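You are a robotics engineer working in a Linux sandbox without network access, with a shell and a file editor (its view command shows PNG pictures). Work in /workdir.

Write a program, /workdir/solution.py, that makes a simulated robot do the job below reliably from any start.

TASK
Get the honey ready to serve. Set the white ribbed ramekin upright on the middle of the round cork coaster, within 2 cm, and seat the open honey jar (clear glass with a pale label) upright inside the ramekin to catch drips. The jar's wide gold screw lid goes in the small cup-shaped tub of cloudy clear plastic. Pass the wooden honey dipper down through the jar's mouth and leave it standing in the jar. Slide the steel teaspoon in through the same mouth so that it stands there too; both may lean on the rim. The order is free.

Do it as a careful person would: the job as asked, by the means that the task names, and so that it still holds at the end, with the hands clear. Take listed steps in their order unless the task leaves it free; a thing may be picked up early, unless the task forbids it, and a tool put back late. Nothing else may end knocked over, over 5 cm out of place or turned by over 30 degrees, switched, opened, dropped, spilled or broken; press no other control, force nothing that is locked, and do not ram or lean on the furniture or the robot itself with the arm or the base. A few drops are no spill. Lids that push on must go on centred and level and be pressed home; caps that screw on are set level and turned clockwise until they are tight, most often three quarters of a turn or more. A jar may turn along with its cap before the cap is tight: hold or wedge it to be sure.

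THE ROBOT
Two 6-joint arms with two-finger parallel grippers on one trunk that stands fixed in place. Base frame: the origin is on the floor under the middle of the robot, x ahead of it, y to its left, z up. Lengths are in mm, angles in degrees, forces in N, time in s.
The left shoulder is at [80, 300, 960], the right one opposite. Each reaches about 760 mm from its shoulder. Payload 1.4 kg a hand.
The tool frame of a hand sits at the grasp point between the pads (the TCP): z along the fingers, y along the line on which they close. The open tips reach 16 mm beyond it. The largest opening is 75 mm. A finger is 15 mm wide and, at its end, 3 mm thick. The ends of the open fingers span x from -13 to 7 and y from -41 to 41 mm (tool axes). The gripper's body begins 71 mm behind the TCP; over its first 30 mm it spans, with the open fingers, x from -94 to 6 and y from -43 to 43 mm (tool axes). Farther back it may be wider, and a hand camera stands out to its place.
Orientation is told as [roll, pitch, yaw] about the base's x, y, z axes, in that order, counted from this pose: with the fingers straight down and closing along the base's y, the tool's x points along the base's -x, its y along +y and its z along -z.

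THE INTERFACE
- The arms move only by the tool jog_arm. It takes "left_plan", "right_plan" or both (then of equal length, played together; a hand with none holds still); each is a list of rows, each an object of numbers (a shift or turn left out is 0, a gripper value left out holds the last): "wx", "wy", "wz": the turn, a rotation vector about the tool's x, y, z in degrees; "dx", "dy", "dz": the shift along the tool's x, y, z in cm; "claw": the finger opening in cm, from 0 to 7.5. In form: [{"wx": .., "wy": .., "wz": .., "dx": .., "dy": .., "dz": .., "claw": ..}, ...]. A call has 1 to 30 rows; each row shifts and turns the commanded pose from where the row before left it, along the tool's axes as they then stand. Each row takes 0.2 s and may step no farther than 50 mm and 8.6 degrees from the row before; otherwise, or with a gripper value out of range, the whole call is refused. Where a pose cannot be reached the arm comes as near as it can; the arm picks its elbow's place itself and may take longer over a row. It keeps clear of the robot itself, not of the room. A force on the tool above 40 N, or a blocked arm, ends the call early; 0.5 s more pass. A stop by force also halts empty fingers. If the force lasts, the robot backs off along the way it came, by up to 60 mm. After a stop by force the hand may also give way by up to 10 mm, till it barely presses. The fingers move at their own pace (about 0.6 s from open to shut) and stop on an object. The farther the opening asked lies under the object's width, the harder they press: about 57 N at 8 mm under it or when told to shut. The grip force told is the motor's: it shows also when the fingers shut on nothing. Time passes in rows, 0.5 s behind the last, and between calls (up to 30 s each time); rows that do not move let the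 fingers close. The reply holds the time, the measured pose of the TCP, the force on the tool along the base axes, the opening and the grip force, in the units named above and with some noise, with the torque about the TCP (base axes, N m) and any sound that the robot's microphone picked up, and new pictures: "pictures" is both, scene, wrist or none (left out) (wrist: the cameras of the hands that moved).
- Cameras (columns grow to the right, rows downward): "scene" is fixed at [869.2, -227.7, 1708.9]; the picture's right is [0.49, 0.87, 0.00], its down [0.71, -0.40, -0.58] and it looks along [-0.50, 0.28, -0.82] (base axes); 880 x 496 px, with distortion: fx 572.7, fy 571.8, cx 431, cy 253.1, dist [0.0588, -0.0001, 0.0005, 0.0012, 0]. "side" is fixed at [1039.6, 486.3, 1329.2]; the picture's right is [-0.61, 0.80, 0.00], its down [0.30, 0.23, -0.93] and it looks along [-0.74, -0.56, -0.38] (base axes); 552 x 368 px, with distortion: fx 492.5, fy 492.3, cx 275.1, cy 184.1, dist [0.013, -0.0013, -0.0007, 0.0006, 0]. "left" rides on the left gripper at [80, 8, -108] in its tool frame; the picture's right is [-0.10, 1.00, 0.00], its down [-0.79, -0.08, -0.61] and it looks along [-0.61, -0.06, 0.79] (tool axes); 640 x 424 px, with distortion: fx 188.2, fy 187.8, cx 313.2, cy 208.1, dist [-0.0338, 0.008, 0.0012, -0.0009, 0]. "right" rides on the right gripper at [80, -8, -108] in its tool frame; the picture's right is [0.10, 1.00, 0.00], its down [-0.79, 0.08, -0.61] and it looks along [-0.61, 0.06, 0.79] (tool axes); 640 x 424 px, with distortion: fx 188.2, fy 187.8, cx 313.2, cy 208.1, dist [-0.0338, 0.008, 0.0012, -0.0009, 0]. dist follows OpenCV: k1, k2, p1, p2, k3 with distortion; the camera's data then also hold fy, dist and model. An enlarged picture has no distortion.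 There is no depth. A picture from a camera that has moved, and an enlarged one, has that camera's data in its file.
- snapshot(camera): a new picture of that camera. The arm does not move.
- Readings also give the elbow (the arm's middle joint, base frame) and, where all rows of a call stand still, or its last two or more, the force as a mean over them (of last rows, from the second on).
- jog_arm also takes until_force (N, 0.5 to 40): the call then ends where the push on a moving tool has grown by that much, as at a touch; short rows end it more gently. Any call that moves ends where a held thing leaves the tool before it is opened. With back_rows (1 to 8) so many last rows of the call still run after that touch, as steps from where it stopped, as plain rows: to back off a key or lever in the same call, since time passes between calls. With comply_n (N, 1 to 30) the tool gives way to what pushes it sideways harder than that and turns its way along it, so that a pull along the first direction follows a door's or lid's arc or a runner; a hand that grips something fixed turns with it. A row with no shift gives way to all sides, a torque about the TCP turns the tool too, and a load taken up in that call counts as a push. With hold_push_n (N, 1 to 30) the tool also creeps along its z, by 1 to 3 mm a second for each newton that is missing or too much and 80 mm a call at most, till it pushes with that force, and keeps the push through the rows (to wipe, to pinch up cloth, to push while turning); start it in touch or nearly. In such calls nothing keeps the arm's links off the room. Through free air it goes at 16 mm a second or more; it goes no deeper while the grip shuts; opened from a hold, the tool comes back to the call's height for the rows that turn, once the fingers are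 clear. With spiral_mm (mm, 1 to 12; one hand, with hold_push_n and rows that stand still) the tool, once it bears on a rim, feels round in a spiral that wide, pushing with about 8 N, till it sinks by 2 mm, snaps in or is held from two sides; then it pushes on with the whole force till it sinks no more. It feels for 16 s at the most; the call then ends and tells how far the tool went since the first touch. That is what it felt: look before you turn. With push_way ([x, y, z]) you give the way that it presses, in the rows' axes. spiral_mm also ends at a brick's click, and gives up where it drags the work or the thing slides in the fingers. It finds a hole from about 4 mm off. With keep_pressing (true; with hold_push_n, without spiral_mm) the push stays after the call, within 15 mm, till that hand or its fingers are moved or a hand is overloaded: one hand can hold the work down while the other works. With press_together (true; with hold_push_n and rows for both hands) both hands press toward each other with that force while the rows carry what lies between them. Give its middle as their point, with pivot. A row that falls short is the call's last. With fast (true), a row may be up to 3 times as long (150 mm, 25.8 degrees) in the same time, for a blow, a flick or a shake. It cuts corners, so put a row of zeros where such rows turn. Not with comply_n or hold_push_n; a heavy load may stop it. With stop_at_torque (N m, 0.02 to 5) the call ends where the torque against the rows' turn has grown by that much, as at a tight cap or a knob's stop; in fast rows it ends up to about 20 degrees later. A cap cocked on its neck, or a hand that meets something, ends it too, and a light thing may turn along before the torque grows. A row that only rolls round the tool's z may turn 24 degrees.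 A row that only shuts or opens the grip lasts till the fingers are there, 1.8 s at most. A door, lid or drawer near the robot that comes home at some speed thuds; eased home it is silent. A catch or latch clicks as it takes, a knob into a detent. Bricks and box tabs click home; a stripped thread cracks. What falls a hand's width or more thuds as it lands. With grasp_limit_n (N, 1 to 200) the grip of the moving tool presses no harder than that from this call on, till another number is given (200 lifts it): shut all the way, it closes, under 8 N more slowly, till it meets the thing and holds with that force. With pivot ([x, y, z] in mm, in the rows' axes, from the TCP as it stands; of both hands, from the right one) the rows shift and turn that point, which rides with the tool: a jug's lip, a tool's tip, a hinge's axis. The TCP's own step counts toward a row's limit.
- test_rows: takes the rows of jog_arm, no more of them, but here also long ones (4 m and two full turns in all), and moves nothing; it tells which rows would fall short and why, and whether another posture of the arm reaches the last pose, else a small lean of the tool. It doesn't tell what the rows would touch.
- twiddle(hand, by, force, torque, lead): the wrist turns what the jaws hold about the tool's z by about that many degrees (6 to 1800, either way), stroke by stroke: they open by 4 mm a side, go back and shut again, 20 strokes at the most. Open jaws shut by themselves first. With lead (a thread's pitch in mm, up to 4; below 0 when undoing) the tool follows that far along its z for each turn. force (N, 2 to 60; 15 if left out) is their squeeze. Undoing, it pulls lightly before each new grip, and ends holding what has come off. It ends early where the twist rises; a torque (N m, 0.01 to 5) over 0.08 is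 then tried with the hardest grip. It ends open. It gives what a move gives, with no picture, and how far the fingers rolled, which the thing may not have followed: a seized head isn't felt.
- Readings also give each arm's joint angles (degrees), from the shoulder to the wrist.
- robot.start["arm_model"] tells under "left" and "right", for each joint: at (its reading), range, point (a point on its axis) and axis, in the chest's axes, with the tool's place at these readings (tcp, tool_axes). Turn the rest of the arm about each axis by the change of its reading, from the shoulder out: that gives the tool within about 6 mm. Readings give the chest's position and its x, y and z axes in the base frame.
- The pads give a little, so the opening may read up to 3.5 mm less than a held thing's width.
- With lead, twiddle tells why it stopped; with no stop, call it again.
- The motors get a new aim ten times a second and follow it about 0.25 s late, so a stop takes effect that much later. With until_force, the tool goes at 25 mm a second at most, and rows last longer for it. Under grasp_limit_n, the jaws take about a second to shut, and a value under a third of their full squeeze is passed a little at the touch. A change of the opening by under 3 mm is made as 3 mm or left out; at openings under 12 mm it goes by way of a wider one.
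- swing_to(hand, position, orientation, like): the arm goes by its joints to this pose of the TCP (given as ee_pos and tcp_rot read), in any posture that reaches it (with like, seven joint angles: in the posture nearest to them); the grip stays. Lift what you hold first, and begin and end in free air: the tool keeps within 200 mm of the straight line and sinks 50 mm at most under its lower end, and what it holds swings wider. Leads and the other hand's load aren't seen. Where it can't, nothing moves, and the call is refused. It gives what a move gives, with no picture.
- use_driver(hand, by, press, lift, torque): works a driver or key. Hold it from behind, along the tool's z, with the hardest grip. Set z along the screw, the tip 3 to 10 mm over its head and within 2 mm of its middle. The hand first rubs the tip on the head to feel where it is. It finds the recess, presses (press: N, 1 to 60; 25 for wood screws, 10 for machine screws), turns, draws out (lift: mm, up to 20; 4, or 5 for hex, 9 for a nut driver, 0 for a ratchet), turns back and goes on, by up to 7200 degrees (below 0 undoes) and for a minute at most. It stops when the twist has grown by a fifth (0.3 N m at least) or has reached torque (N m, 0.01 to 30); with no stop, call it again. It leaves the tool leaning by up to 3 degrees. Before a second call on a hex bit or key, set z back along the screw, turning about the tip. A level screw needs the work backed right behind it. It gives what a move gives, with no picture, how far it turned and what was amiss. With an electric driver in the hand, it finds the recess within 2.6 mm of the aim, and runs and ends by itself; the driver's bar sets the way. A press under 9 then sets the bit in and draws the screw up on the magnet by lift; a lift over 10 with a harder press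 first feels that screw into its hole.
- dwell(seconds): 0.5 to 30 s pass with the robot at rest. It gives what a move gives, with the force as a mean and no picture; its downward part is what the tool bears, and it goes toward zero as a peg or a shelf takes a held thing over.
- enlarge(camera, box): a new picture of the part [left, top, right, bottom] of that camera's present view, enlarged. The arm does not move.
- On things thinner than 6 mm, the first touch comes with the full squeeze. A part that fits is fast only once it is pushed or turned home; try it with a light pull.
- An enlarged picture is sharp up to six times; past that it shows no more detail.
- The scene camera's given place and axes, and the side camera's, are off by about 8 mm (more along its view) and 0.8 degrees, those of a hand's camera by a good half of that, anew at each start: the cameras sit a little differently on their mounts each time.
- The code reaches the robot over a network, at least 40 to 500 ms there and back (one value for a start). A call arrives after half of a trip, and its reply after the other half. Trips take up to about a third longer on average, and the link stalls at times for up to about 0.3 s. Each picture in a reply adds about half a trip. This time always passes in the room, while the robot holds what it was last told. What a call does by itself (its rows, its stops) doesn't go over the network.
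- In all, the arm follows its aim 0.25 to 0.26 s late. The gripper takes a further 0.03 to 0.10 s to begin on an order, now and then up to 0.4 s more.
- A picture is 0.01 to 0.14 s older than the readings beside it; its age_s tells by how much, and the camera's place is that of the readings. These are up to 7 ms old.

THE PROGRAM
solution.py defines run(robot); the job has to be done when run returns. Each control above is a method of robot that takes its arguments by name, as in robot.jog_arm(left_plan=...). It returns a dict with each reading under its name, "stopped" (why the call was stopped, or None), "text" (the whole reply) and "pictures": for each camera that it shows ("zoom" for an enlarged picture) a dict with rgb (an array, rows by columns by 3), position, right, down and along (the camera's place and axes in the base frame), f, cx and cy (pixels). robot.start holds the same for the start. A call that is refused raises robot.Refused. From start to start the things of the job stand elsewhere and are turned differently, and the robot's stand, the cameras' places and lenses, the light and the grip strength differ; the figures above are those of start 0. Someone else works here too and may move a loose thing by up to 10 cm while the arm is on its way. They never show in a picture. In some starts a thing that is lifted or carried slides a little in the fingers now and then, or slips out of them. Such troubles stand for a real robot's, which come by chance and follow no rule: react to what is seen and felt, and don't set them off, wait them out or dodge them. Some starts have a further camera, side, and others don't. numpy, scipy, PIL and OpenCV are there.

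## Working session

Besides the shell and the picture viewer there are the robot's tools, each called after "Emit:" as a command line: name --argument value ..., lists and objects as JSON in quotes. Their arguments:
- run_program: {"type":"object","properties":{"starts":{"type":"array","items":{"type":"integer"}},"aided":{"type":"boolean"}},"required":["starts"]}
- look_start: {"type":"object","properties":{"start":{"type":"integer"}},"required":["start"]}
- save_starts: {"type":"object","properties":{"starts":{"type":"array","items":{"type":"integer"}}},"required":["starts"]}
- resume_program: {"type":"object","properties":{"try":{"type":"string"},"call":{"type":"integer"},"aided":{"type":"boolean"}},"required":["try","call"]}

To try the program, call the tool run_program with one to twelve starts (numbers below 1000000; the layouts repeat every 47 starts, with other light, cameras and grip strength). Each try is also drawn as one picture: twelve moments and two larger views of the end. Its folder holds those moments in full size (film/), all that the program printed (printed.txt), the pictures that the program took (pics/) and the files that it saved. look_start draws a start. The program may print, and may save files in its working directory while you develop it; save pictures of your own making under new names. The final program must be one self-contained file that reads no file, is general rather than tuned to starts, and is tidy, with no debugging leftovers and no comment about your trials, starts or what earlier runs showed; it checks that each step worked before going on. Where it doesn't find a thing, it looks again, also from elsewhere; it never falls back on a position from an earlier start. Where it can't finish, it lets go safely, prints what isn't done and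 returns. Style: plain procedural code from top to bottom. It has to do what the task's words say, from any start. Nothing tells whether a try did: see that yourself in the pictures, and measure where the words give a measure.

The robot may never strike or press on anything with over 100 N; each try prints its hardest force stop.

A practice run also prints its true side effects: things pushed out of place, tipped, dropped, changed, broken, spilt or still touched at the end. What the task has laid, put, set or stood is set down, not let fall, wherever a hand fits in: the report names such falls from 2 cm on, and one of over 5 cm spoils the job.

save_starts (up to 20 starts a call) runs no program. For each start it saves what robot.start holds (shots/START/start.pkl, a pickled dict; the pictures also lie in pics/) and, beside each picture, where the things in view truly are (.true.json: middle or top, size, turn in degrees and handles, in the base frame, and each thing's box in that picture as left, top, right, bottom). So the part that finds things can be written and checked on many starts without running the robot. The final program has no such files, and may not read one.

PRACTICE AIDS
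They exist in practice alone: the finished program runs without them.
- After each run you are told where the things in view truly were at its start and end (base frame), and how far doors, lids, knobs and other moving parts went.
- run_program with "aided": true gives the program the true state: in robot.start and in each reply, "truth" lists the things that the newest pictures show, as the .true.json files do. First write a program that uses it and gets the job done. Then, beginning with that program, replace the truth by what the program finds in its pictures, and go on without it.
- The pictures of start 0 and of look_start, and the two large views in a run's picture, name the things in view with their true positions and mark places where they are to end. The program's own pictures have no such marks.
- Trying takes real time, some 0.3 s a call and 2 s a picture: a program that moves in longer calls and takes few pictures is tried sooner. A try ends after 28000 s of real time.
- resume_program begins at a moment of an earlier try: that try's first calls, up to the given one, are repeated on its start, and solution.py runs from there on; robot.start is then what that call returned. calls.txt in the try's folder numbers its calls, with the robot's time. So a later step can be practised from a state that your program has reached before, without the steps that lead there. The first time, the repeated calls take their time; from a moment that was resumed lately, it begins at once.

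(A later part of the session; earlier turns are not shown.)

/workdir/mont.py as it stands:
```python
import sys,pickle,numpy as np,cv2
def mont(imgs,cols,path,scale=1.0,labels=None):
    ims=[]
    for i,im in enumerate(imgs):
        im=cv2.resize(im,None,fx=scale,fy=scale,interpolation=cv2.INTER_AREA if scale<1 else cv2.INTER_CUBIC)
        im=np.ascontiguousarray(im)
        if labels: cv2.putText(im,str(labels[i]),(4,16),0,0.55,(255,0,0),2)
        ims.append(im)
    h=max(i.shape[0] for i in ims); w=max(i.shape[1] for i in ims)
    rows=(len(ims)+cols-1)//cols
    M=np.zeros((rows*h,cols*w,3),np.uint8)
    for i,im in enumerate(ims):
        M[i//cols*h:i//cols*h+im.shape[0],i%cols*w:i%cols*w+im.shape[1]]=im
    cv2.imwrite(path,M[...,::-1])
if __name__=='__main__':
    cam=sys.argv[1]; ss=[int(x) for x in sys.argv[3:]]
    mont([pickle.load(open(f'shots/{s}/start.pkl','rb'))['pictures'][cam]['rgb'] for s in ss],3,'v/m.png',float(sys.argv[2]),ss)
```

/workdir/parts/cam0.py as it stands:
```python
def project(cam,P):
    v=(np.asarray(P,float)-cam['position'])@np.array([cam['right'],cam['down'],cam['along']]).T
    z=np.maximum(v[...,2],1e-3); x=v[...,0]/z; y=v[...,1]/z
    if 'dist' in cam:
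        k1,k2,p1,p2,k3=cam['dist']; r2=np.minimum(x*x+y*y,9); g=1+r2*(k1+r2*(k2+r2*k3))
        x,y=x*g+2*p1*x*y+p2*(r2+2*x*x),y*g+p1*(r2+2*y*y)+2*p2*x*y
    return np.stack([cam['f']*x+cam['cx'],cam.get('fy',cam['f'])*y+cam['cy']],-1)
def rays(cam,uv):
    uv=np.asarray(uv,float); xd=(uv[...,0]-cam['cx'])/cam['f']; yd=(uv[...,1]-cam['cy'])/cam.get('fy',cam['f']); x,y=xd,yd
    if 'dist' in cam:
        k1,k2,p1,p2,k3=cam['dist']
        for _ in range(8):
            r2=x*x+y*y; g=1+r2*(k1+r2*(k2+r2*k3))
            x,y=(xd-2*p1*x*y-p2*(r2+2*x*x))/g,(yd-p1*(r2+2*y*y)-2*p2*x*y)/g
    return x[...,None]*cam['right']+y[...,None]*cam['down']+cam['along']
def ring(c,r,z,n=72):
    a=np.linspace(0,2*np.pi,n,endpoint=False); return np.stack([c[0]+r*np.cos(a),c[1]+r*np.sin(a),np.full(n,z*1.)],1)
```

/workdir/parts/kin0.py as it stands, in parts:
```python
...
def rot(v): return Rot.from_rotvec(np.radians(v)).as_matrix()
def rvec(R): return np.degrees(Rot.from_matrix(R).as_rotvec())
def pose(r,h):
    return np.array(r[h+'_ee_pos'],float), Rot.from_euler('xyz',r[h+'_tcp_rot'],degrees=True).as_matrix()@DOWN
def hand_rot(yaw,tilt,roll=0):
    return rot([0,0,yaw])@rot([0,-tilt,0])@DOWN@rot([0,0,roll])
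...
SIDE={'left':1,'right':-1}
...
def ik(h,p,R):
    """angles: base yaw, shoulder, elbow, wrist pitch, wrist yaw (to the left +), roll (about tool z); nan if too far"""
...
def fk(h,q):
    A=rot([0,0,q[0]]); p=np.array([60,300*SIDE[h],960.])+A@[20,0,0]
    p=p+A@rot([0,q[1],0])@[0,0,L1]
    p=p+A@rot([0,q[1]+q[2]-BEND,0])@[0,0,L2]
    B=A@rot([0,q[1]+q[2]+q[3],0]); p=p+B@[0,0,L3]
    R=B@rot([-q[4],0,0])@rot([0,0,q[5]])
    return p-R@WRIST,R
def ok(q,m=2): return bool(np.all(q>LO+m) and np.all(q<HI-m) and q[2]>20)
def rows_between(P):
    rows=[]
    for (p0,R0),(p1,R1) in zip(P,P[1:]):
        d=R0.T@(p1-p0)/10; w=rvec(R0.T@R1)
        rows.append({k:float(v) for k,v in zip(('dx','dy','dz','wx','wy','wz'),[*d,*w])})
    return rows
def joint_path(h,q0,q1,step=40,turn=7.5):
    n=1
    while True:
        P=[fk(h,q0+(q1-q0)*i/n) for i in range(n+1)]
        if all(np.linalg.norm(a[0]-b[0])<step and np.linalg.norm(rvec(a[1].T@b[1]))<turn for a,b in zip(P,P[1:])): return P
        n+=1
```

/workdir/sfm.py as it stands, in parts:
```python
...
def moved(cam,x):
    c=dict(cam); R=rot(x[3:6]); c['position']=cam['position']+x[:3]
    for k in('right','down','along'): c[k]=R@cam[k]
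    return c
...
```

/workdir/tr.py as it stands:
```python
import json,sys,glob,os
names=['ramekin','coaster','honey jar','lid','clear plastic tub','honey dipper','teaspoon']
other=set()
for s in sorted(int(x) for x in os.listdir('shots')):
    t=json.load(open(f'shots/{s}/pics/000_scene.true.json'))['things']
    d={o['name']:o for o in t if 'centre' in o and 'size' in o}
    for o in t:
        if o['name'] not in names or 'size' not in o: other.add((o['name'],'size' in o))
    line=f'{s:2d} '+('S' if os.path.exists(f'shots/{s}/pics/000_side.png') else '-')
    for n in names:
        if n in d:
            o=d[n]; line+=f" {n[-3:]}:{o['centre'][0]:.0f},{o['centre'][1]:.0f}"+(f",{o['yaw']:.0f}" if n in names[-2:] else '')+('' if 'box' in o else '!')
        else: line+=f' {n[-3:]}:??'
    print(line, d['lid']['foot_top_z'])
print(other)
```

```bash
cd /workdir
cat > t.py <<'E'
exec(open('parts/kin0.py').read());exec(open('parts/cam0.py').read())
from mont import mont
np.set_printoptions(precision=2)
ims=[]
for s in range(0,6):
    d=pickle.load(open(f'shots/{s}/start.pkl','rb'))
    for h in SIDE:
        p,R=pose(d,h); c=d['pictures'][h]
        if h=='left':print(s,h,R.T@(c['position']-p),R.T@c['along'],R.T@c['right'],c['f'],c['cx'],c['cy'],c['dist'])
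        im=cv2.resize(c['rgb'][165:340,160:480],None,fx=2,fy=2,interpolation=cv2.INTER_CUBIC)
        im=(255*(im/255.)**.6).astype(np.uint8)
        for sy in(-1,1):
            for P in ([7,37.5*sy,16],[7,41*sy,16],[7,37.5*sy,0],[7,37.5*sy,-30],[7,37.5*sy,-60]):
                u=(project(c,p+R@P)-[160,165]+.5)*2-.5; cv2.circle(im,tuple(int(x) for x in u),2,(255,0,0),-1)
        ims.append(im)
mont(ims[:6],2,'v/m.png')
E
python3 t.py
cat > exp.py <<'E'
def run(robot):
    s=robot.start; log=[]
    q={h:ik(h,*pose(s,h)) for h in SIDE}
    def go(h,q1,claw=None):
        rows=rows_between(joint_path(h,q[h],q1)); q[h]=q1
        if claw is not None: rows[0]['claw']=claw
        while rows:
            kw={h+'_plan':rows[:30]}; rows=rows[30:]
            r=robot.jog_arm(**kw)
            if 'out of reach' in r['text'] or r['stopped']: print(r['text'])
        return r
    def zoom(cam,pic,P):
        u=project(pic,P); lo=np.maximum(u.min(0),0); hi=np.minimum(u.max(0),pic['rgb'].shape[1::-1])
        return robot.enlarge(camera=cam,box=[int(lo[0]),int(lo[1]),int(hi[0]),int(hi[1])])['pictures']['zoom']
    park={h:np.array([20.*SIDE[h],-50,125,45,0,0]) for h in SIDE}
    for h in SIDE:
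        p,R=pose(s,h); go(h,ik(h,np.array([p[0]-35,p[1],1000]),R)); go(h,park[h])
    cam=s['pictures']['side']; h='left'
    p=np.array([560,250,1150.]); v=p-cam['position']; v/=np.linalg.norm(v)
    for k,roll in enumerate((0,90,-90)):
        z=np.array([-v[1],v[0],0]); z/=np.linalg.norm(z); y=-v; y=y-z*(y@z); y/=np.linalg.norm(y)
        R=np.stack([np.cross(y,z),y,z],1)@rot([0,0,roll]); q1=ik(h,p,R); print(q1)
        if not ok(q1): continue
        r=go(h,q1); pp,RR=pose(r,h)
        log.append((pp,RR,zoom('side',cam,pp+np.array([[a,b,c] for a in(-100,100) for b in(-70,70) for c in (-170,20)])@RR.T)))
        log.append((pp,RR,zoom('side',cam,pp+np.array([[a,b,c] for a in(-60,20) for b in(-60,60) for c in (-80,20)])@RR.T)))
    pickle.dump(log,open('log.pkl','wb'))
E
cat parts/kin0.py parts/cam0.py exp.py > solution.py
```

```text
0 left [  80.5     7.86 -107.88] [-0.61 -0.06  0.79] [-0.1  1.  -0. ] 188.2 313.2 208.1 [-0.03  0.01  0.   -0.    0.  ]
1 left [  79.78    7.26 -107.59] [-0.61 -0.06  0.79] [-0.1  1.   0. ] 188.2 313.2 208.1 [-0.03  0.01  0.   -0.    0.  ]
2 left [  79.72    8.05 -107.61] [-0.61 -0.06  0.79] [-0.1  1.  -0. ] 188.2 313.2 208.1 [-0.03  0.01  0.   -0.    0.  ]
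3 left [  79.48    7.93 -107.76] [-0.61 -0.06  0.79] [-0.1  1.   0. ] 188.2 313.2 208.1 [-0.03  0.01  0.   -0.    0.  ]
4 left [  80.42    8.24 -107.61] [-0.61 -0.06  0.79] [-0.1  1.   0. ] 188.2 313.2 208.1 [-0.03  0.01  0.   -0.    0.  ]
5 left [  79.19    7.75 -107.82] [-0.61 -0.06  0.79] [-0.1  1.  -0. ] 188.2 313.2 208.1 [-0.03  0.01  0.   -0.    0.  ]
```

Emit:
run_program --starts '[0]' --aided true

```text
start 0: the program ran to its end; ended at 22 s after 13 calls; force stops 0; side effects: none; picture: runs/008_start0/film.png
truly, at the start (base frame, mm): ramekin middle [545.0, -221.0, 923.0], turned -89.0 degrees; coaster middle [589.0, -43.0, 903.0], turned 84.0 degrees; honey jar middle [467.0, 15.0, 948.0], turned 106.0 degrees; lid middle [460.0, 110.0, 907.0], turned -90.0 degrees; clear plastic tub middle [621.0, 129.0, 936.0], turned 76.0 degrees; honey dipper middle [451.0, -108.0, 912.0], turned 179.0 degrees; honey jar top [467.0, 15.0, 904.0], turned 106.0 degrees; teaspoon middle [547.0, 266.0, 907.0], turned 125.0 degrees; parsley sprig middle [662.0, -378.0, 909.0], turned 94.0 degrees; parsley sprig middle [712.0, -335.0, 909.0], turned 86.0 degrees
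truly, at the end (base frame, mm): ramekin middle [545.0, -221.0, 923.0], turned -89.0 degrees; coaster middle [589.0, -43.0, 903.0], turned 84.0 degrees; honey jar middle [467.0, 15.0, 948.0], turned 106.0 degrees; lid middle [460.0, 110.0, 907.0], turned -90.0 degrees; clear plastic tub middle [621.0, 129.0, 936.0], turned 76.0 degrees; honey dipper middle [451.0, -108.0, 912.0], turned 179.0 degrees; honey jar top [467.0, 15.0, 904.0], turned 106.0 degrees; teaspoon middle [547.0, 266.0, 907.0], turned 125.0 degrees; piece of bread middle [791.0, 108.0, 977.0]; piece of bread middle [764.0, 76.0, 974.0]; piece of bread middle [749.0, 45.0, 980.0]; piece of bread middle [783.0, 101.0, 956.0]; piece of bread middle [787.0, 51.0, 981.0]; piece of bread middle [749.0, 26.0, 961.0]; piece of bread middle [809.0, 96.0, 961.0]; piece of bread middle [821.0, 84.0, 977.0]
[ 12.7  17.4  91.1 -18.5 -76.5  18.5]
[ 11.8  14.2 108.  -32.2 -75.6 108.5]
[ 14.2  30.2  79.1 -19.3 -78.  -71.5]
```

View /workdir/v/m.png

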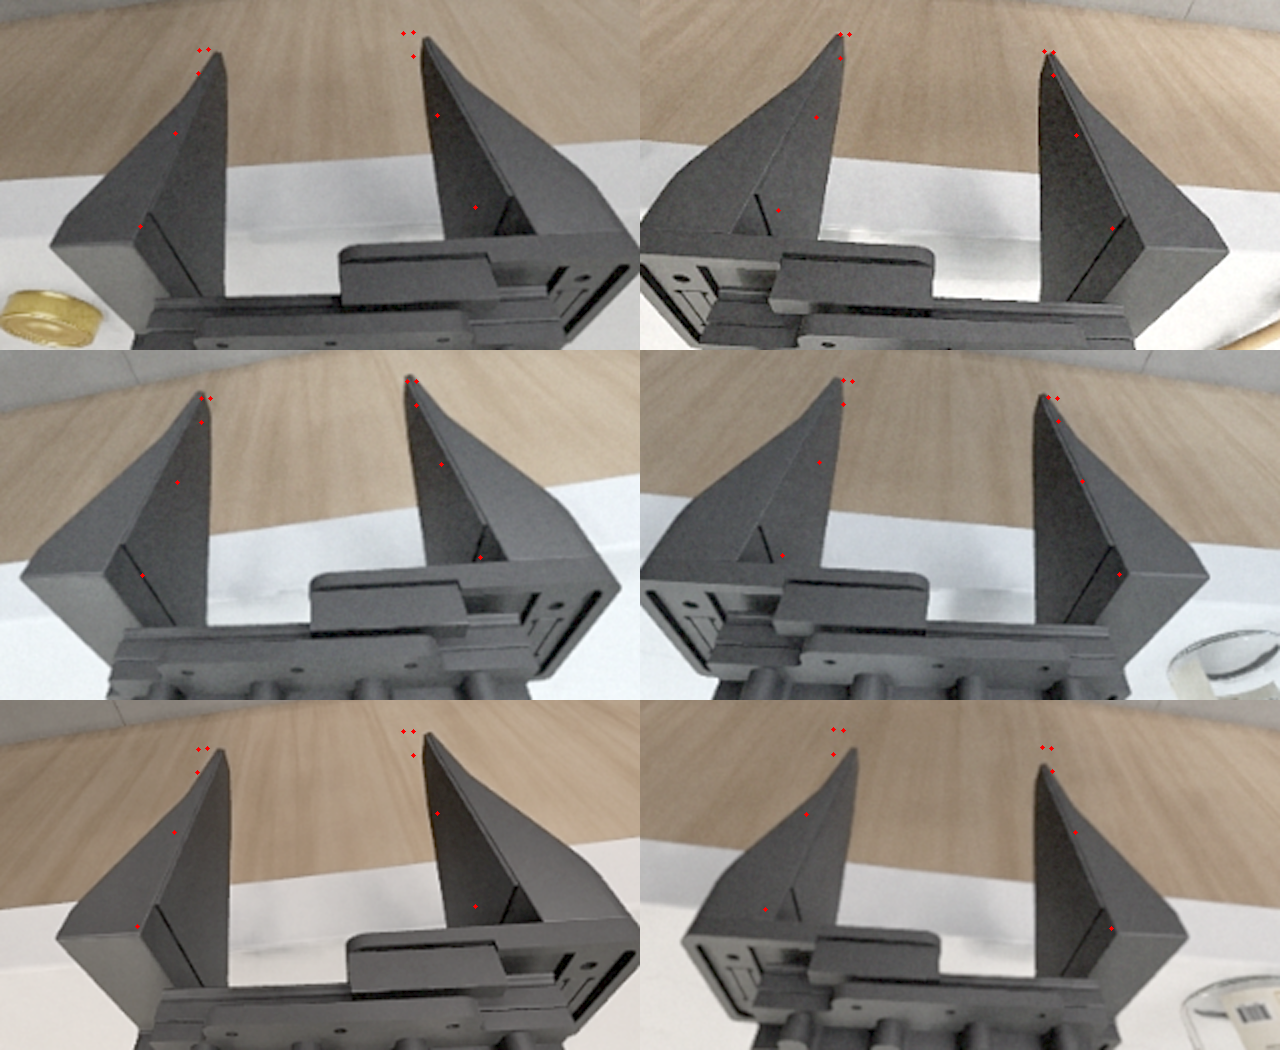

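```bash
cd /workdir; cat > t.py <<'E'
exec(open('parts/kin0.py').read());exec(open('parts/cam0.py').read())
from mont import mont
exec(open('sfm.py').read().split('def outline')[0].split('from scipy.ndimage import map_coordinates')[1])
log=pickle.load(open('runs/008_start0/log.pkl','rb'))
ims=[]
for k,(p,R,c) in enumerate(log[:6]):
    q=ik('left',p,R); p,R=fk('left',q+[.34,1.02,-1.39,1.46,-1.33,2.83]); c=moved(c,np.array([-1.9,-2.5,-.4,-.4,.2,-.2]))
    im=(255*(c['rgb']/255.)**.55).astype(np.uint8); im=cv2.resize(im,None,fx=1.5,fy=1.5,interpolation=cv2.INTER_CUBIC)
    st=20 if k%2==0 else 10
    for a in range(-100,101,st):
        for z in range(-200,21,st):
            P=[a,0,z] if k<2 else [0,a,z]
            if k<2 and k%2: P[1]=-37.5
            u=(project(c,p+R@P)+.5)*1.5-.5; cv2.circle(im,tuple(int(x) for x in u),2 if a==0 or z==0 else 1,(255,0,0),-1)
    ims.append(im)
mont([ims[i] for i in (0,1,2,3,4,5)],2,'v/m.png')
E
python3 t.py
```

```text
(no output)
```

View /workdir/v/m.png

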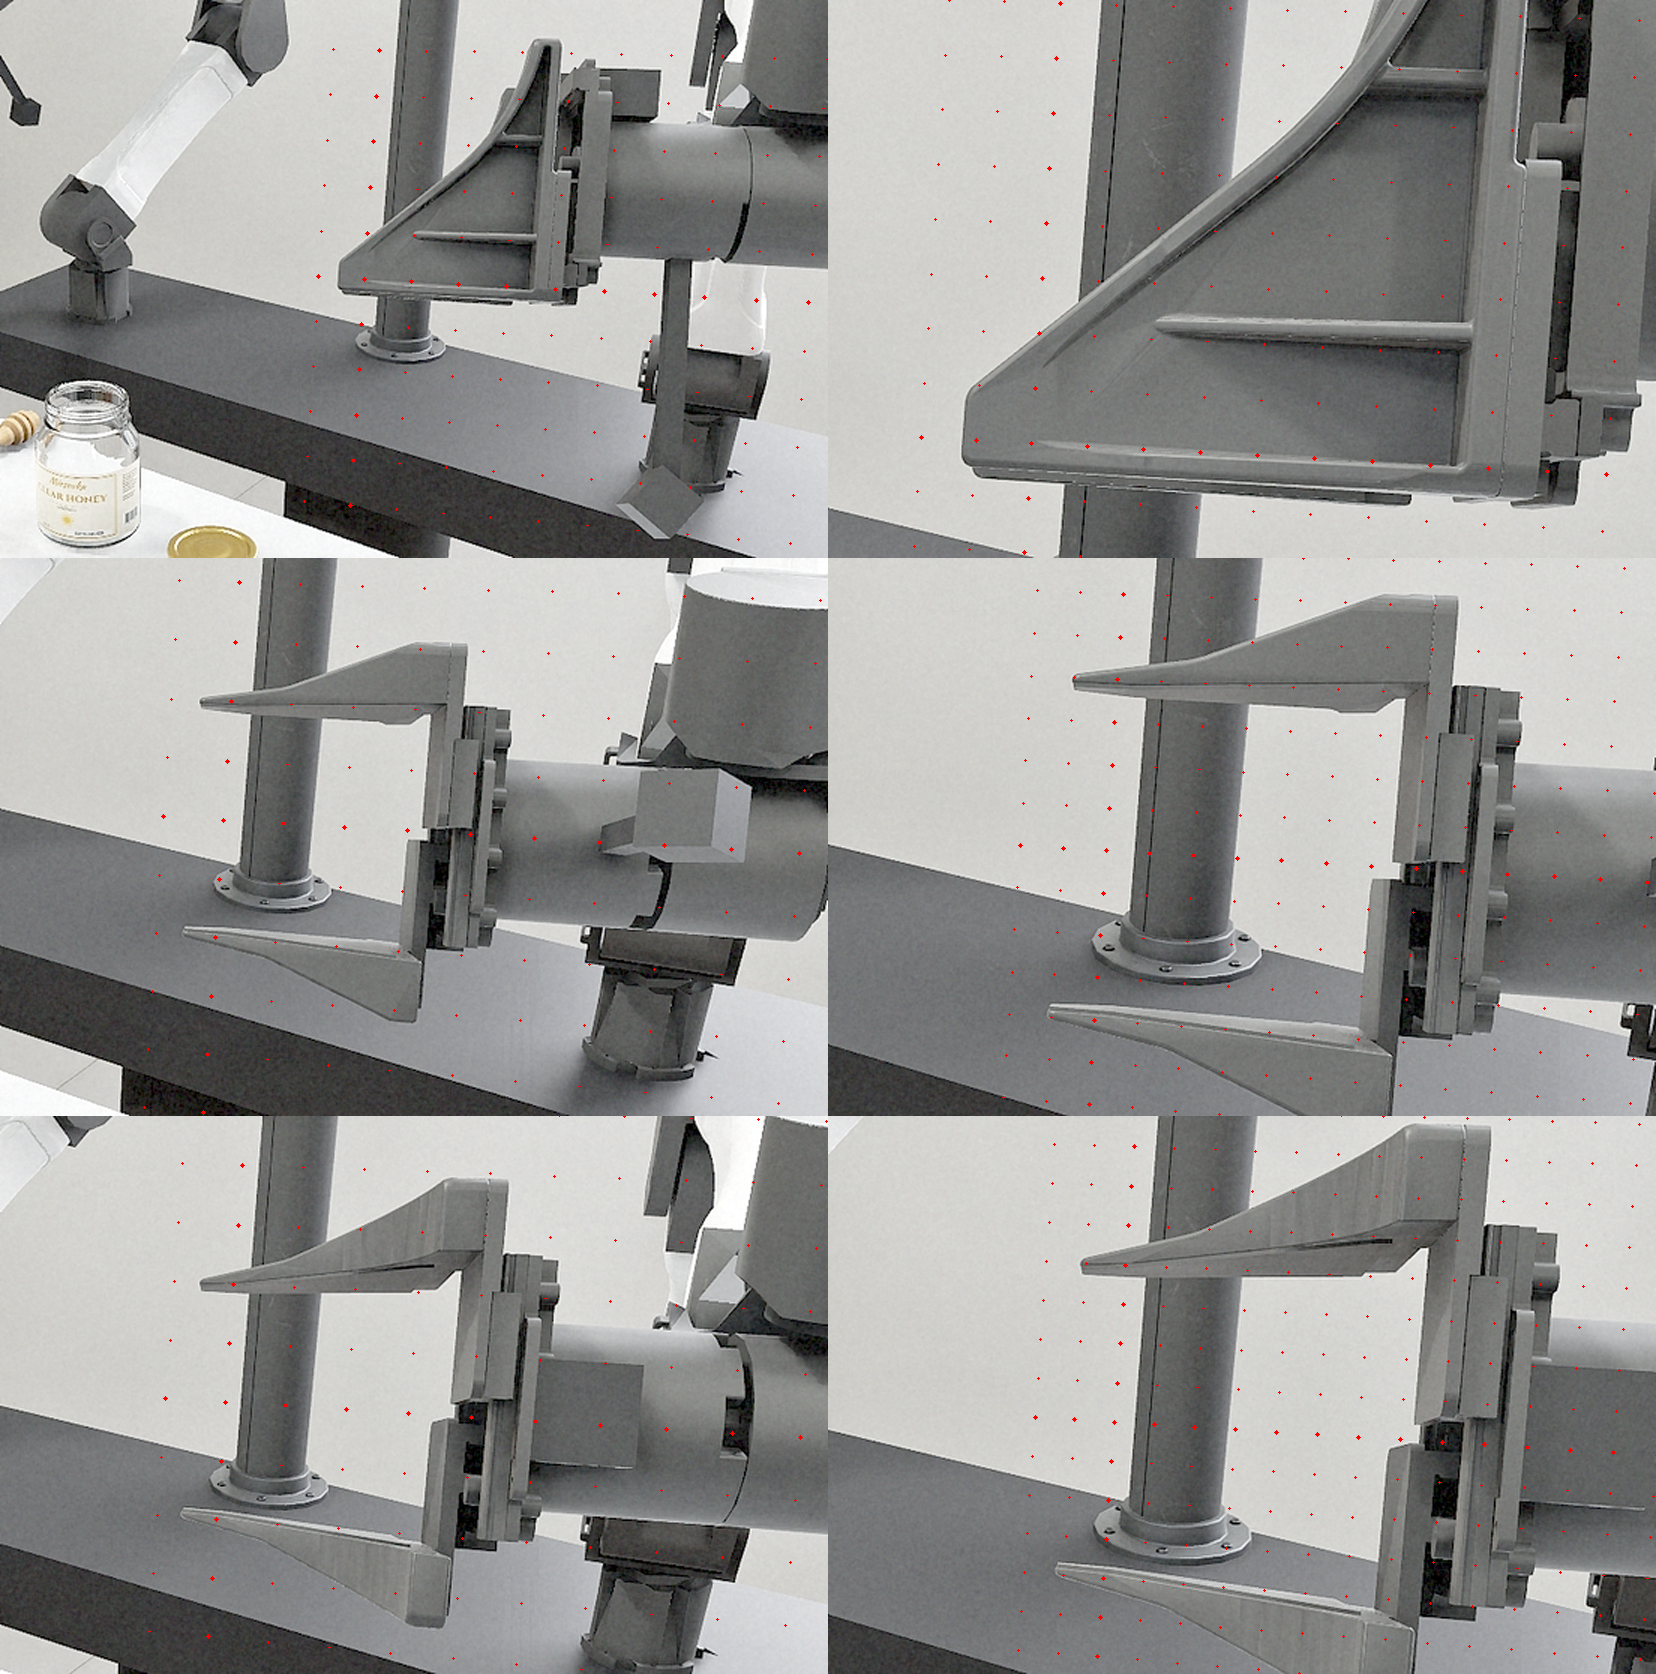

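```bash
cd /workdir; cat > parts/exp0.py <<'E'
OFF={'left':np.array([.34,1.02,-1.39,1.46,-1.33,2.83]),'right':np.array([-.11,.47,.35,.99,.04,-1.67])}
PARK={h:np.array([20.*SIDE[h],-50,125,45,0,0]) for h in SIDE}
class G: pass
def init(robot):
    G.robot=robot; G.s=robot.start; G.q={h:ik(h,*pose(G.s,h)) for h in SIDE}; G.pics=[]; G.r=G.s
def true(h): return fk(h,ik(h,*pose(G.r,h))+OFF[h])
def send(h,P,claw=None,**k):
    rows=rows_between(P)
    if claw is not None: rows[0]['claw']=claw/10
    while rows:
        kw={h+'_plan':rows[:30]}; rows=rows[30:]
        G.r=r=G.robot.jog_arm(**kw,**k)
        if 'out of reach' in r['text'] or r['stopped']:
            print('STOP',r['stopped'],'out of reach' in r['text']); G.q[h]=ik(h,*pose(r,h)); return r
    G.q[h]=ik(h,*P[-1]); return r
def goq(h,q1,**k): return send(h,joint_path(h,G.q[h],q1),**k)
def goj(h,p,R,**k):
    q=ik(h,np.array(p,float),R)-OFF[h]; assert ok(q),q
    return goq(h,q,**k)
def gol(h,p,R,step=15,**k):
    p0,R0=fk(h,G.q[h]+OFF[h]); p=np.array(p,float); w=rvec(R0.T@R); n=int(max(1,np.ceil(np.linalg.norm(p-p0)/step),np.ceil(np.linalg.norm(w)/5)))
    Q=[ik(h,p0+(p-p0)*i/n,R0@rot(w*i/n))-OFF[h] for i in range(n+1)]; assert all(ok(q) for q in Q),Q
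    return send(h,[fk(h,q) for q in Q],**k)
def claw(h,w,**k):
    G.r=r=G.robot.jog_arm(**{h+'_plan':[{'claw':w/10}]},**k); return r
def say(h,t=''):
    r=G.r; print(t,true(h)[0],'F',r[h+'_contact_force'],'w',r[h+'_width'],r[h+'_grip_force'],[l for l in r['text'].split('\n') if 'sound' in l or 'hear' in l])
def zoom(cam,c,half):
    if cam in SIDE:
        pic=dict(G.s['pictures'][cam]); p0,R0=pose(G.s,cam); p,R=true(cam); D=R@R0.T; pic['position']=p+D@(pic['position']-p0)
        for k in('right','down','along'): pic[k]=D@pic[k]
    else: pic=G.s['pictures'][cam]
    u=project(pic,np.array(c)+half*np.array([pic['right']+pic['down'],-pic['right']-pic['down']])); lo=np.maximum(u.min(0),0); hi=np.minimum(u.max(0),pic['rgb'].shape[1::-1])
    r=G.robot.enlarge(camera=cam,box=[int(lo[0]),int(lo[1]),int(hi[0]),int(hi[1])]); G.pics.append(r['pictures']['zoom']['rgb']); return r
def thing(n,r=None):
    return [o for o in (r or G.s)['truth'] if o['name']==n and 'centre' in o][0]
def bearing(h,p): return np.degrees(np.arctan2(p[1]-300*SIDE[h],p[0]-60))
def save():
    ims=[cv2.resize(i,(552,368),interpolation=cv2.INTER_AREA) for i in G.pics]
    while len(ims)%3: ims.append(ims[0]*0)
    cv2.imwrite('m.png',np.vstack([np.hstack(ims[i:i+3]) for i in range(0,len(ims),3)])[...,::-1])
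def park_all():
    for h in SIDE:
        p,R=pose(G.s,h); goq(h,ik(h,np.array([p[0]-35,p[1],1000]),R)); goq(h,PARK[h])
E
cat > exp.py <<'E'
def run(robot):
    init(robot); park_all(); h='left'
    lid=np.array(thing('lid')['centre']); tub=np.array(thing('clear plastic tub')['centre'])
    R=hand_rot(bearing(h,lid),40); g=np.r_[lid[:2],914]
    goj(h,g+[0,0,120],R); gol(h,g+[0,0,15],R); say(h)
    gol(h,g+[0,0,-15],R,step=3,until_force=6); say(h,'touch'); zoom('side',g,60)
    p=true(h)[0]; gol(h,[g[0],g[1],p[2]+3],R); say(h)
    claw(h,0,grasp_limit_n=20); say(h,'grip'); zoom(h,g,50)
    gol(h,g+[0,0,100],R); R=hand_rot(bearing(h,tub),43); gol(h,[tub[0],tub[1],1005],R); say(h); print(thing('lid',zoom('side',tub+[0,0,30],70))); zoom(h,tub+[0,0,30],60)
    gol(h,[tub[0],tub[1],940],R,step=3,until_force=6); say(h,'down'); r=zoom('side',tub+[0,0,20],70); print(thing('lid',r),thing('clear plastic tub',r))
    claw(h,66); say(h,'open'); gol(h,true(h)[0]+[0,0,50],R); say(h); r=zoom('side',tub+[0,0,20],70); print(thing('lid',r),thing('clear plastic tub',r))
    save()
E
cat parts/kin0.py parts/cam0.py parts/exp0.py exp.py > solution.py
```

```text
(no output)
```

Emit:
run_program --starts '[0]' --aided true

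```text
start 0: the program crashed; ended at 28 s after 18 calls; force stops 0; side effects: none; picture: runs/009_start0/film.png
truly, at the start (base frame, mm): ramekin middle [545.0, -221.0, 923.0], turned -89.0 degrees; coaster middle [589.0, -43.0, 903.0], turned 84.0 degrees; honey jar middle [467.0, 15.0, 948.0], turned 106.0 degrees; lid middle [460.0, 110.0, 907.0], turned -90.0 degrees; clear plastic tub middle [621.0, 129.0, 936.0], turned 76.0 degrees; honey dipper middle [451.0, -108.0, 912.0], turned 179.0 degrees; honey jar top [467.0, 15.0, 904.0], turned 106.0 degrees; teaspoon middle [547.0, 266.0, 907.0], turned 125.0 degrees; parsley sprig middle [662.0, -378.0, 909.0], turned 94.0 degrees; parsley sprig middle [712.0, -335.0, 909.0], turned 86.0 degrees
truly, at the end (base frame, mm): ramekin middle [545.0, -221.0, 923.0], turned -89.0 degrees; coaster middle [589.0, -43.0, 903.0], turned 84.0 degrees; honey jar middle [467.0, 15.0, 948.0], turned 106.0 degrees; lid middle [618.0, 129.0, 913.0], turned -75.0 degrees; clear plastic tub middle [618.0, 129.0, 936.0], turned 75.0 degrees; honey dipper middle [451.0, -108.0, 912.0], turned 179.0 degrees; honey jar top [467.0, 15.0, 904.0], turned 106.0 degrees; teaspoon middle [547.0, 266.0, 907.0], turned 125.0 degrees; piece of bread middle [749.0, 45.0, 980.0]; piece of bread middle [764.0, 76.0, 974.0]; piece of bread middle [749.0, 26.0, 961.0]; piece of bread middle [791.0, 108.0, 977.0]; piece of bread middle [783.0, 101.0, 956.0]; piece of bread middle [787.0, 51.0, 981.0]; piece of bread middle [773.0, 25.0, 968.0]; piece of bread middle [764.0, 8.0, 971.0]
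 [459.8 110.1 934.9] F [1.0, 0.4, 2.2] w 75.0 0.1 []
STOP stopped in row 9 (left hand): the force on the tool changed by as much as was asked; the commanded pose now lies on the row's line, as far along as the tool got False
touch [459.7 109.  917.1] F [-4.5, 3.3, -2.5] w 75.0 0.1 []
 [459.1 111.  920.2] F [-3.4, 1.4, -1.3] w 75.0 0.0 []
grip [459.1 111.2 920.5] F [-1.2, 0.7, -0.9] w 58.5 16.1 []
 [ 620.5  127.9 1008.1] F [-10.8, 3.5, -3.9] w 58.5 16.7 []
{'name': 'lid', 'centre': [626.0, 126.0, 997.0], 'size': [60.0, 59.0, 14.0], 'yaw': -82.0, 'tilt': 3, 'foot_top_z': [988.0, 1006.0]}
STOP stopped in row 3 (left hand): the force on the tool changed by as much as was asked; the commanded pose now lies on the row's line, as far along as the tool got False
down [ 620.7  128.7 1010.7] F [-7.2, 2.5, -4.3] w 58.5 17.0 []
{'name': 'lid', 'centre': [626.0, 127.0, 1000.0], 'size': [60.0, 59.0, 14.0], 'yaw': -82.0, 'tilt': 3, 'foot_top_z': [990.0, 1009.0]} {'name': 'clear plastic tub', 'centre': [621.0, 129.0, 936.0], 'size': [76.0, 74.0, 72.0], 'yaw': 76.0, 'tilt': 0, 'foot_top_z': [900.0, 972.0]}
open [ 620.5  129.5 1011.7] F [-7.0, 2.4, -2.2] w 65.5 0.1 []
Traceback (most recent call last):
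  File "solution.py", line 129, in run
    claw(h,66); say(h,'open'); gol(h,true(h)[0]+[0,0,50],R); say(h); r=zoom('side',tub+[0,0,20],70); print(thing('lid',r),thing('clear plastic tub',r))
                               ~~~^^^^^^^^^^^^^^^^^^^^^^^^^
  File "solution.py", line 96, in gol
    Q=[ik(h,p0+(p-p0)*i/n,R0@rot(w*i/n))-OFF[h] for i in range(n+1)]; assert all(ok(q) for q in Q),Q
                                                                             ~~~^^^^^^^^^^^^^^^^^^
AssertionError: [array([-17.4,  46.1,  40.4,  49.4,   1.4,  -2.7]), array([-17.3,  48.7,  32.6,  54.7,   1.4,  -2.7]), array([nan, nan, nan, nan, nan, nan]), array([nan, nan, nan, nan, nan, nan]), array([nan, nan, nan, nan, nan, nan])]
```

```bash
cd /workdir; cat > exp.py <<'E'
def run(robot):
    init(robot); park_all(); h='left'
    lid=np.array(thing('lid')['centre']); tub=np.array(thing('clear plastic tub')['centre'])
    R=hand_rot(bearing(h,lid),40); g=np.r_[lid[:2],914]
    goj(h,g+[0,0,120],R); gol(h,g+[0,0,15],R); say(h)
    for z in (920,915,910,906,902,898): gol(h,[g[0]-3,g[1],z],R,step=3); say(h,z)
    zoom('side',g,60)
    gol(h,[g[0]-3,g[1],915],R); say(h)
    claw(h,0,grasp_limit_n=20); say(h,'grip'); zoom(h,g,50)
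    gol(h,g+[0,0,100],R); R=hand_rot(bearing(h,tub),43); gol(h,[tub[0]-5,tub[1]+2,1000],R); say(h); print(thing('lid',zoom('side',tub+[0,0,30],70))); zoom(h,tub+[0,0,30],60)
    for z in (985,975,968,962,956,950):
        gol(h,[tub[0]-5,tub[1]+2,z],R,step=3); say(h,z)
    r=zoom('side',tub+[0,0,20],70); print(thing('lid',r),thing('clear plastic tub',r))
    gol(h,[tub[0]-5,tub[1]+2,965],R,step=3)
    claw(h,63); say(h,'open'); gol(h,true(h)[0]+[-10,0,40],R); say(h); r=zoom('side',tub+[0,0,20],70); print(thing('lid',r),thing('clear plastic tub',r))
    goq(h,PARK[h]); zoom('scene',tub,70)
    save()
E
cat parts/kin0.py parts/cam0.py parts/exp0.py exp.py > solution.py
```

```text
(no output)
```

Emit:
run_program --starts '[0]' --aided true

```text
start 0: the program ran to its end; ended at 51 s after 33 calls; force stops 0; side effects: tub was pushed out of place; honey jar/cap is still touched; tub is still touched; picture: runs/010_start0/film.png
truly, at the start (base frame, mm): ramekin middle [545.0, -221.0, 923.0], turned -89.0 degrees; coaster middle [589.0, -43.0, 903.0], turned 84.0 degrees; honey jar middle [467.0, 15.0, 948.0], turned 106.0 degrees; lid middle [460.0, 110.0, 907.0], turned -90.0 degrees; clear plastic tub middle [621.0, 129.0, 936.0], turned 76.0 degrees; honey dipper middle [451.0, -108.0, 912.0], turned 179.0 degrees; honey jar top [467.0, 15.0, 904.0], turned 106.0 degrees; teaspoon middle [547.0, 266.0, 907.0], turned 125.0 degrees; parsley sprig middle [662.0, -378.0, 909.0], turned 94.0 degrees; parsley sprig middle [712.0, -335.0, 909.0], turned 86.0 degrees
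truly, at the end (base frame, mm): ramekin middle [545.0, -221.0, 923.0], turned -89.0 degrees; coaster middle [589.0, -43.0, 903.0], turned 84.0 degrees; honey jar middle [467.0, 15.0, 948.0], turned 106.0 degrees; lid middle [278.0, 373.0, 1084.0], turned -48.0 degrees; clear plastic tub middle [284.0, 375.0, 1049.0], turned 110.0 degrees; honey dipper middle [451.0, -108.0, 912.0], turned 179.0 degrees; honey jar top [467.0, 15.0, 904.0], turned 106.0 degrees; teaspoon middle [547.0, 266.0, 907.0], turned 125.0 degrees; parsley sprig middle [662.0, -378.0, 909.0], turned 94.0 degrees
 [459.8 110.1 934.9] F [1.0, 0.4, 2.2] w 75.0 0.1 []
920 [458.2 110.2 925.2] F [0.3, 0.8, 1.0] w 75.0 0.1 []
915 [457.9 110.2 920. ] F [0.5, 0.4, 2.4] w 75.0 0.1 []
910 [458.  110.1 917.3] F [-0.3, 0.5, 3.6] w 75.0 0.0 []
906 [458. 110. 917.] F [-1.2, 1.4, 6.3] w 75.0 0.1 []
902 [458.  109.8 916.3] F [-0.9, 1.7, 9.9] w 74.8 0.1 []
898 [458.  109.7 916. ] F [-2.0, 2.0, 10.4] w 74.8 0.1 []
 [456.9 110.1 917.3] F [-3.3, 3.2, -1.5] w 75.0 0.2 []
grip [457.  110.3 917.3] F [-1.9, 1.6, 0.2] w 58.5 16.6 []
 [ 615.7  129.  1001.8] F [-14.0, 3.8, -5.4] w 58.5 16.2 []
{'name': 'lid', 'centre': [622.0, 127.0, 994.0], 'size': [60.0, 59.0, 14.0], 'yaw': -82.0, 'tilt': 3, 'foot_top_z': [985.0, 1003.0]}
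985 [615.5 129.1 980.4] F [6.5, -2.5, 3.0] w 58.5 16.4 []
975 [619.2 128.5 979.6] F [9.0, -2.5, 4.6] w 58.5 16.4 []
968 [620.1 128.2 979.1] F [6.1, -2.3, 4.4] w 58.5 16.4 []
962 [621.7 127.5 979.1] F [7.2, -2.7, 5.9] w 58.5 16.6 []
956 [624.4 126.8 978.5] F [5.0, -2.1, 5.9] w 58.5 16.7 []
950 [625.8 125.9 978.2] F [4.2, -1.7, 7.3] w 58.5 16.1 []
{'name': 'lid', 'centre': [632.0, 125.0, 971.0], 'size': [60.0, 59.0, 14.0], 'yaw': -82.0, 'tilt': 7, 'foot_top_z': [960.0, 983.0]} {'name': 'clear plastic tub', 'centre': [630.0, 125.0, 936.0], 'size': [76.0, 74.0, 72.0], 'yaw': 76.0, 'tilt': 0, 'foot_top_z': [900.0, 972.0]}
open [621.1 127.5 978.5] F [-6.8, 2.2, -1.2] w 58.8 0.0 []
 [ 610.3  128.3 1021.7] F [-10.2, 2.6, -4.6] w 58.8 0.0 []
{'name': 'lid', 'centre': [617.0, 129.0, 1014.0], 'size': [60.0, 59.0, 14.0], 'yaw': -82.0, 'tilt': 3, 'foot_top_z': [1005.0, 1023.0]} {'name': 'clear plastic tub', 'centre': [614.0, 130.0, 979.0], 'size': [76.0, 74.0, 72.0], 'yaw': 76.0, 'tilt': 2, 'foot_top_z': [941.0, 1017.0]}
```

View /workdir/runs/010_start0/m.png

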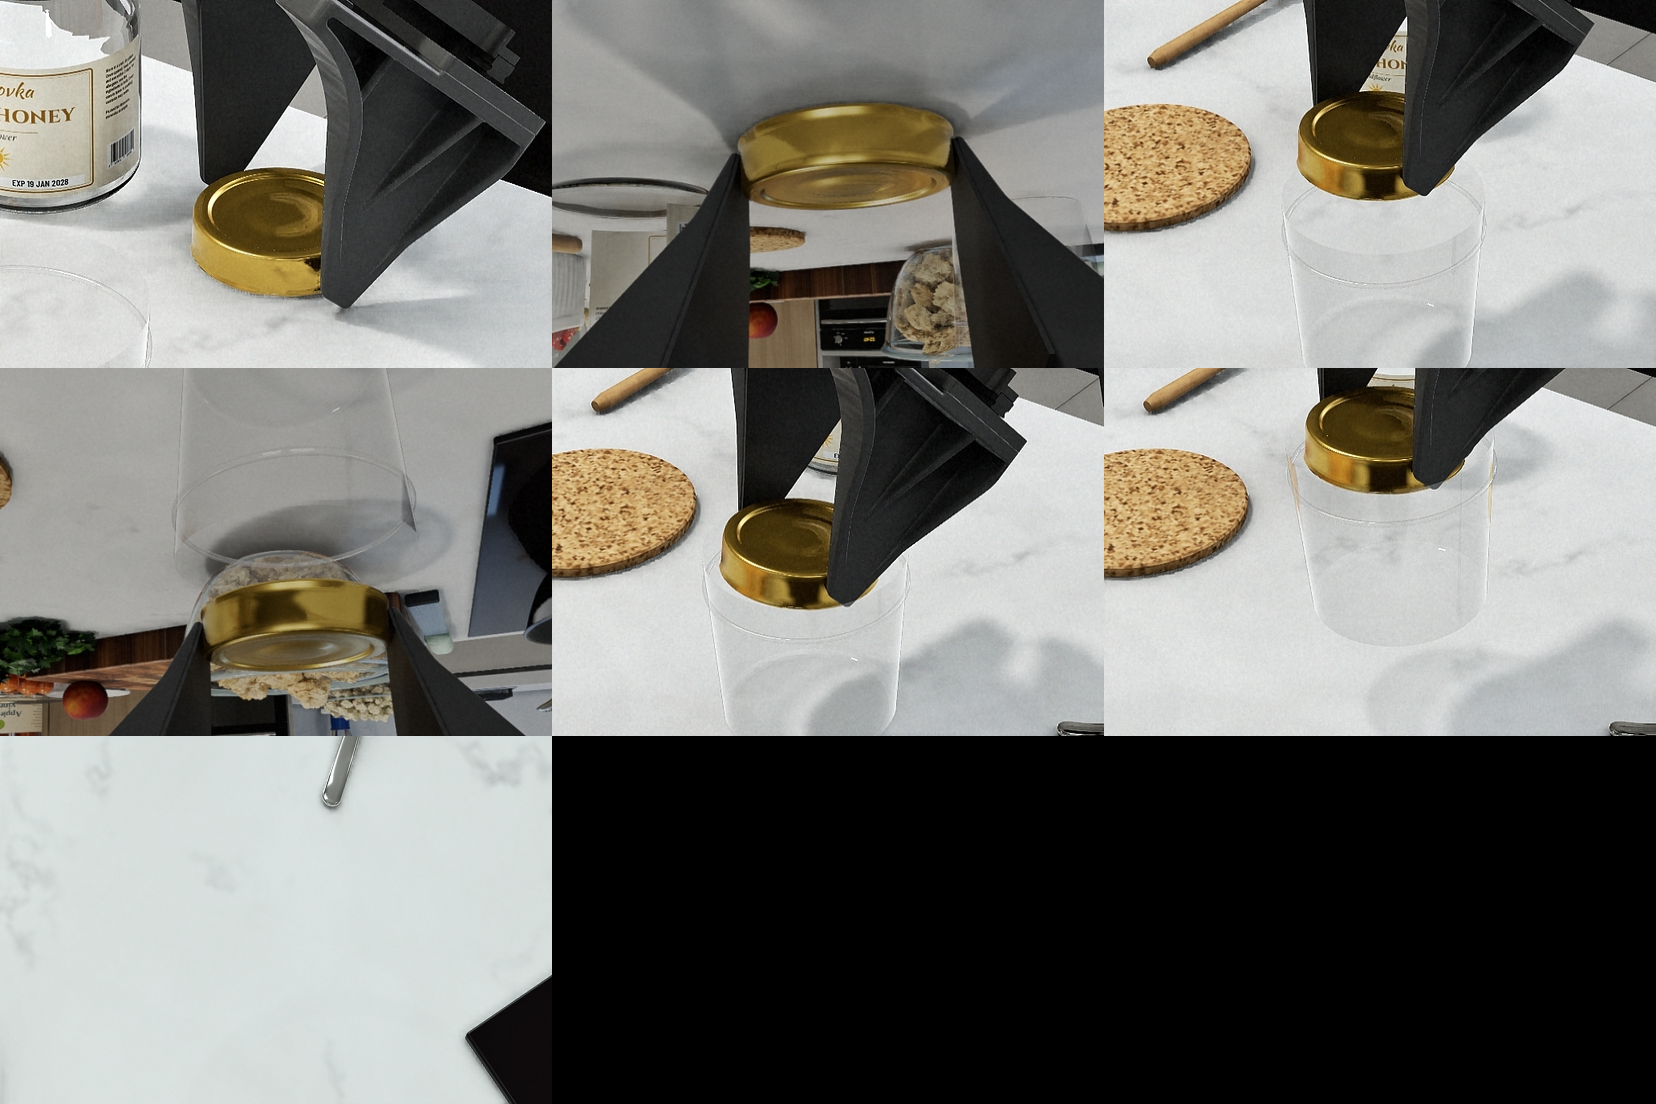

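```bash
cd /workdir; cat > exp.py <<'E'
def run(robot):
    init(robot); park_all(); h='left'
    lid=np.array(thing('lid')['centre']); tub=np.array(thing('clear plastic tub')['centre'])
    R=hand_rot(bearing(h,lid),40); g=np.r_[lid[:2],914]
    goj(h,g+[0,0,120],R); gol(h,g+[0,0,15],R)
    gol(h,[g[0]-3,g[1],915],R); say(h)
    claw(h,0,grasp_limit_n=20)
    gol(h,g+[0,0,100],R); R=hand_rot(bearing(h,tub),43); gol(h,[tub[0]-6,tub[1]+3,1000],R)
    gol(h,[tub[0]-6,tub[1]+3,988],R,step=3); say(h); print(thing('lid',zoom('side',tub+[0,0,30],70)))
    claw(h,66); say(h,'open'); gol(h,true(h)[0]+[-10,0,40],R); r=zoom('side',tub+[0,0,20],70); print(thing('lid',r),thing('clear plastic tub',r))
    goq(h,PARK[h])
    h='right'; ram=np.array(thing('ramekin')['centre']); co=np.array(thing('coaster')['centre']); jar=np.array(thing('honey jar')['centre'])
    R=hand_rot(bearing(h,ram),42); g=np.r_[ram[:2],938]-R[:,1]*41
    goj(h,g+[0,0,100],R,claw=40); zoom(h,ram,70); gol(h,g,R); say(h); claw(h,0,grasp_limit_n=40); say(h,'grip'); zoom(h,ram,70)
    gol(h,g+[0,0,25],R); say(h); print(thing('ramekin',zoom('side',ram,90)))
    R=hand_rot(bearing(h,co),42); g=np.r_[co[:2],944]-R[:,1]*41
    gol(h,g+[0,0,20],R); say(h); print(thing('ramekin',zoom(h,co+[0,0,20],70)))
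    gol(h,g+[0,0,-4],R,step=3); say(h); claw(h,30); gol(h,g+[-20,-10,50],R); print(thing('ramekin',zoom('side',co,90)))
    R=hand_rot(bearing(h,jar),50); g=np.r_[jar[:2],991]
    gol(h,g+[0,0,50],R,claw=75); zoom(h,jar+[0,0,20],70); gol(h,g,R); say(h); claw(h,0,grasp_limit_n=40); say(h,'grip'); zoom('side',jar+[0,0,20],70)
    gol(h,g+[0,0,62],R); say(h); print(thing('honey jar',zoom(h,jar+[0,0,70],70)))
    R=hand_rot(bearing(h,co),55); g=np.r_[co[:2],1000]
    gol(h,g+[0,0,55],R); say(h); print(thing('honey jar',zoom(h,co+[0,0,80],70)))
    gol(h,g+[0,0,0],R,step=3); say(h); claw(h,75); gol(h,g+[-20,-10,50],R); print(thing('honey jar',zoom('side',co+[0,0,50],70)))
    goq(h,PARK[h])
    save()
E
cat parts/kin0.py parts/cam0.py parts/exp0.py exp.py > solution.py
```

```text
(no output)
```

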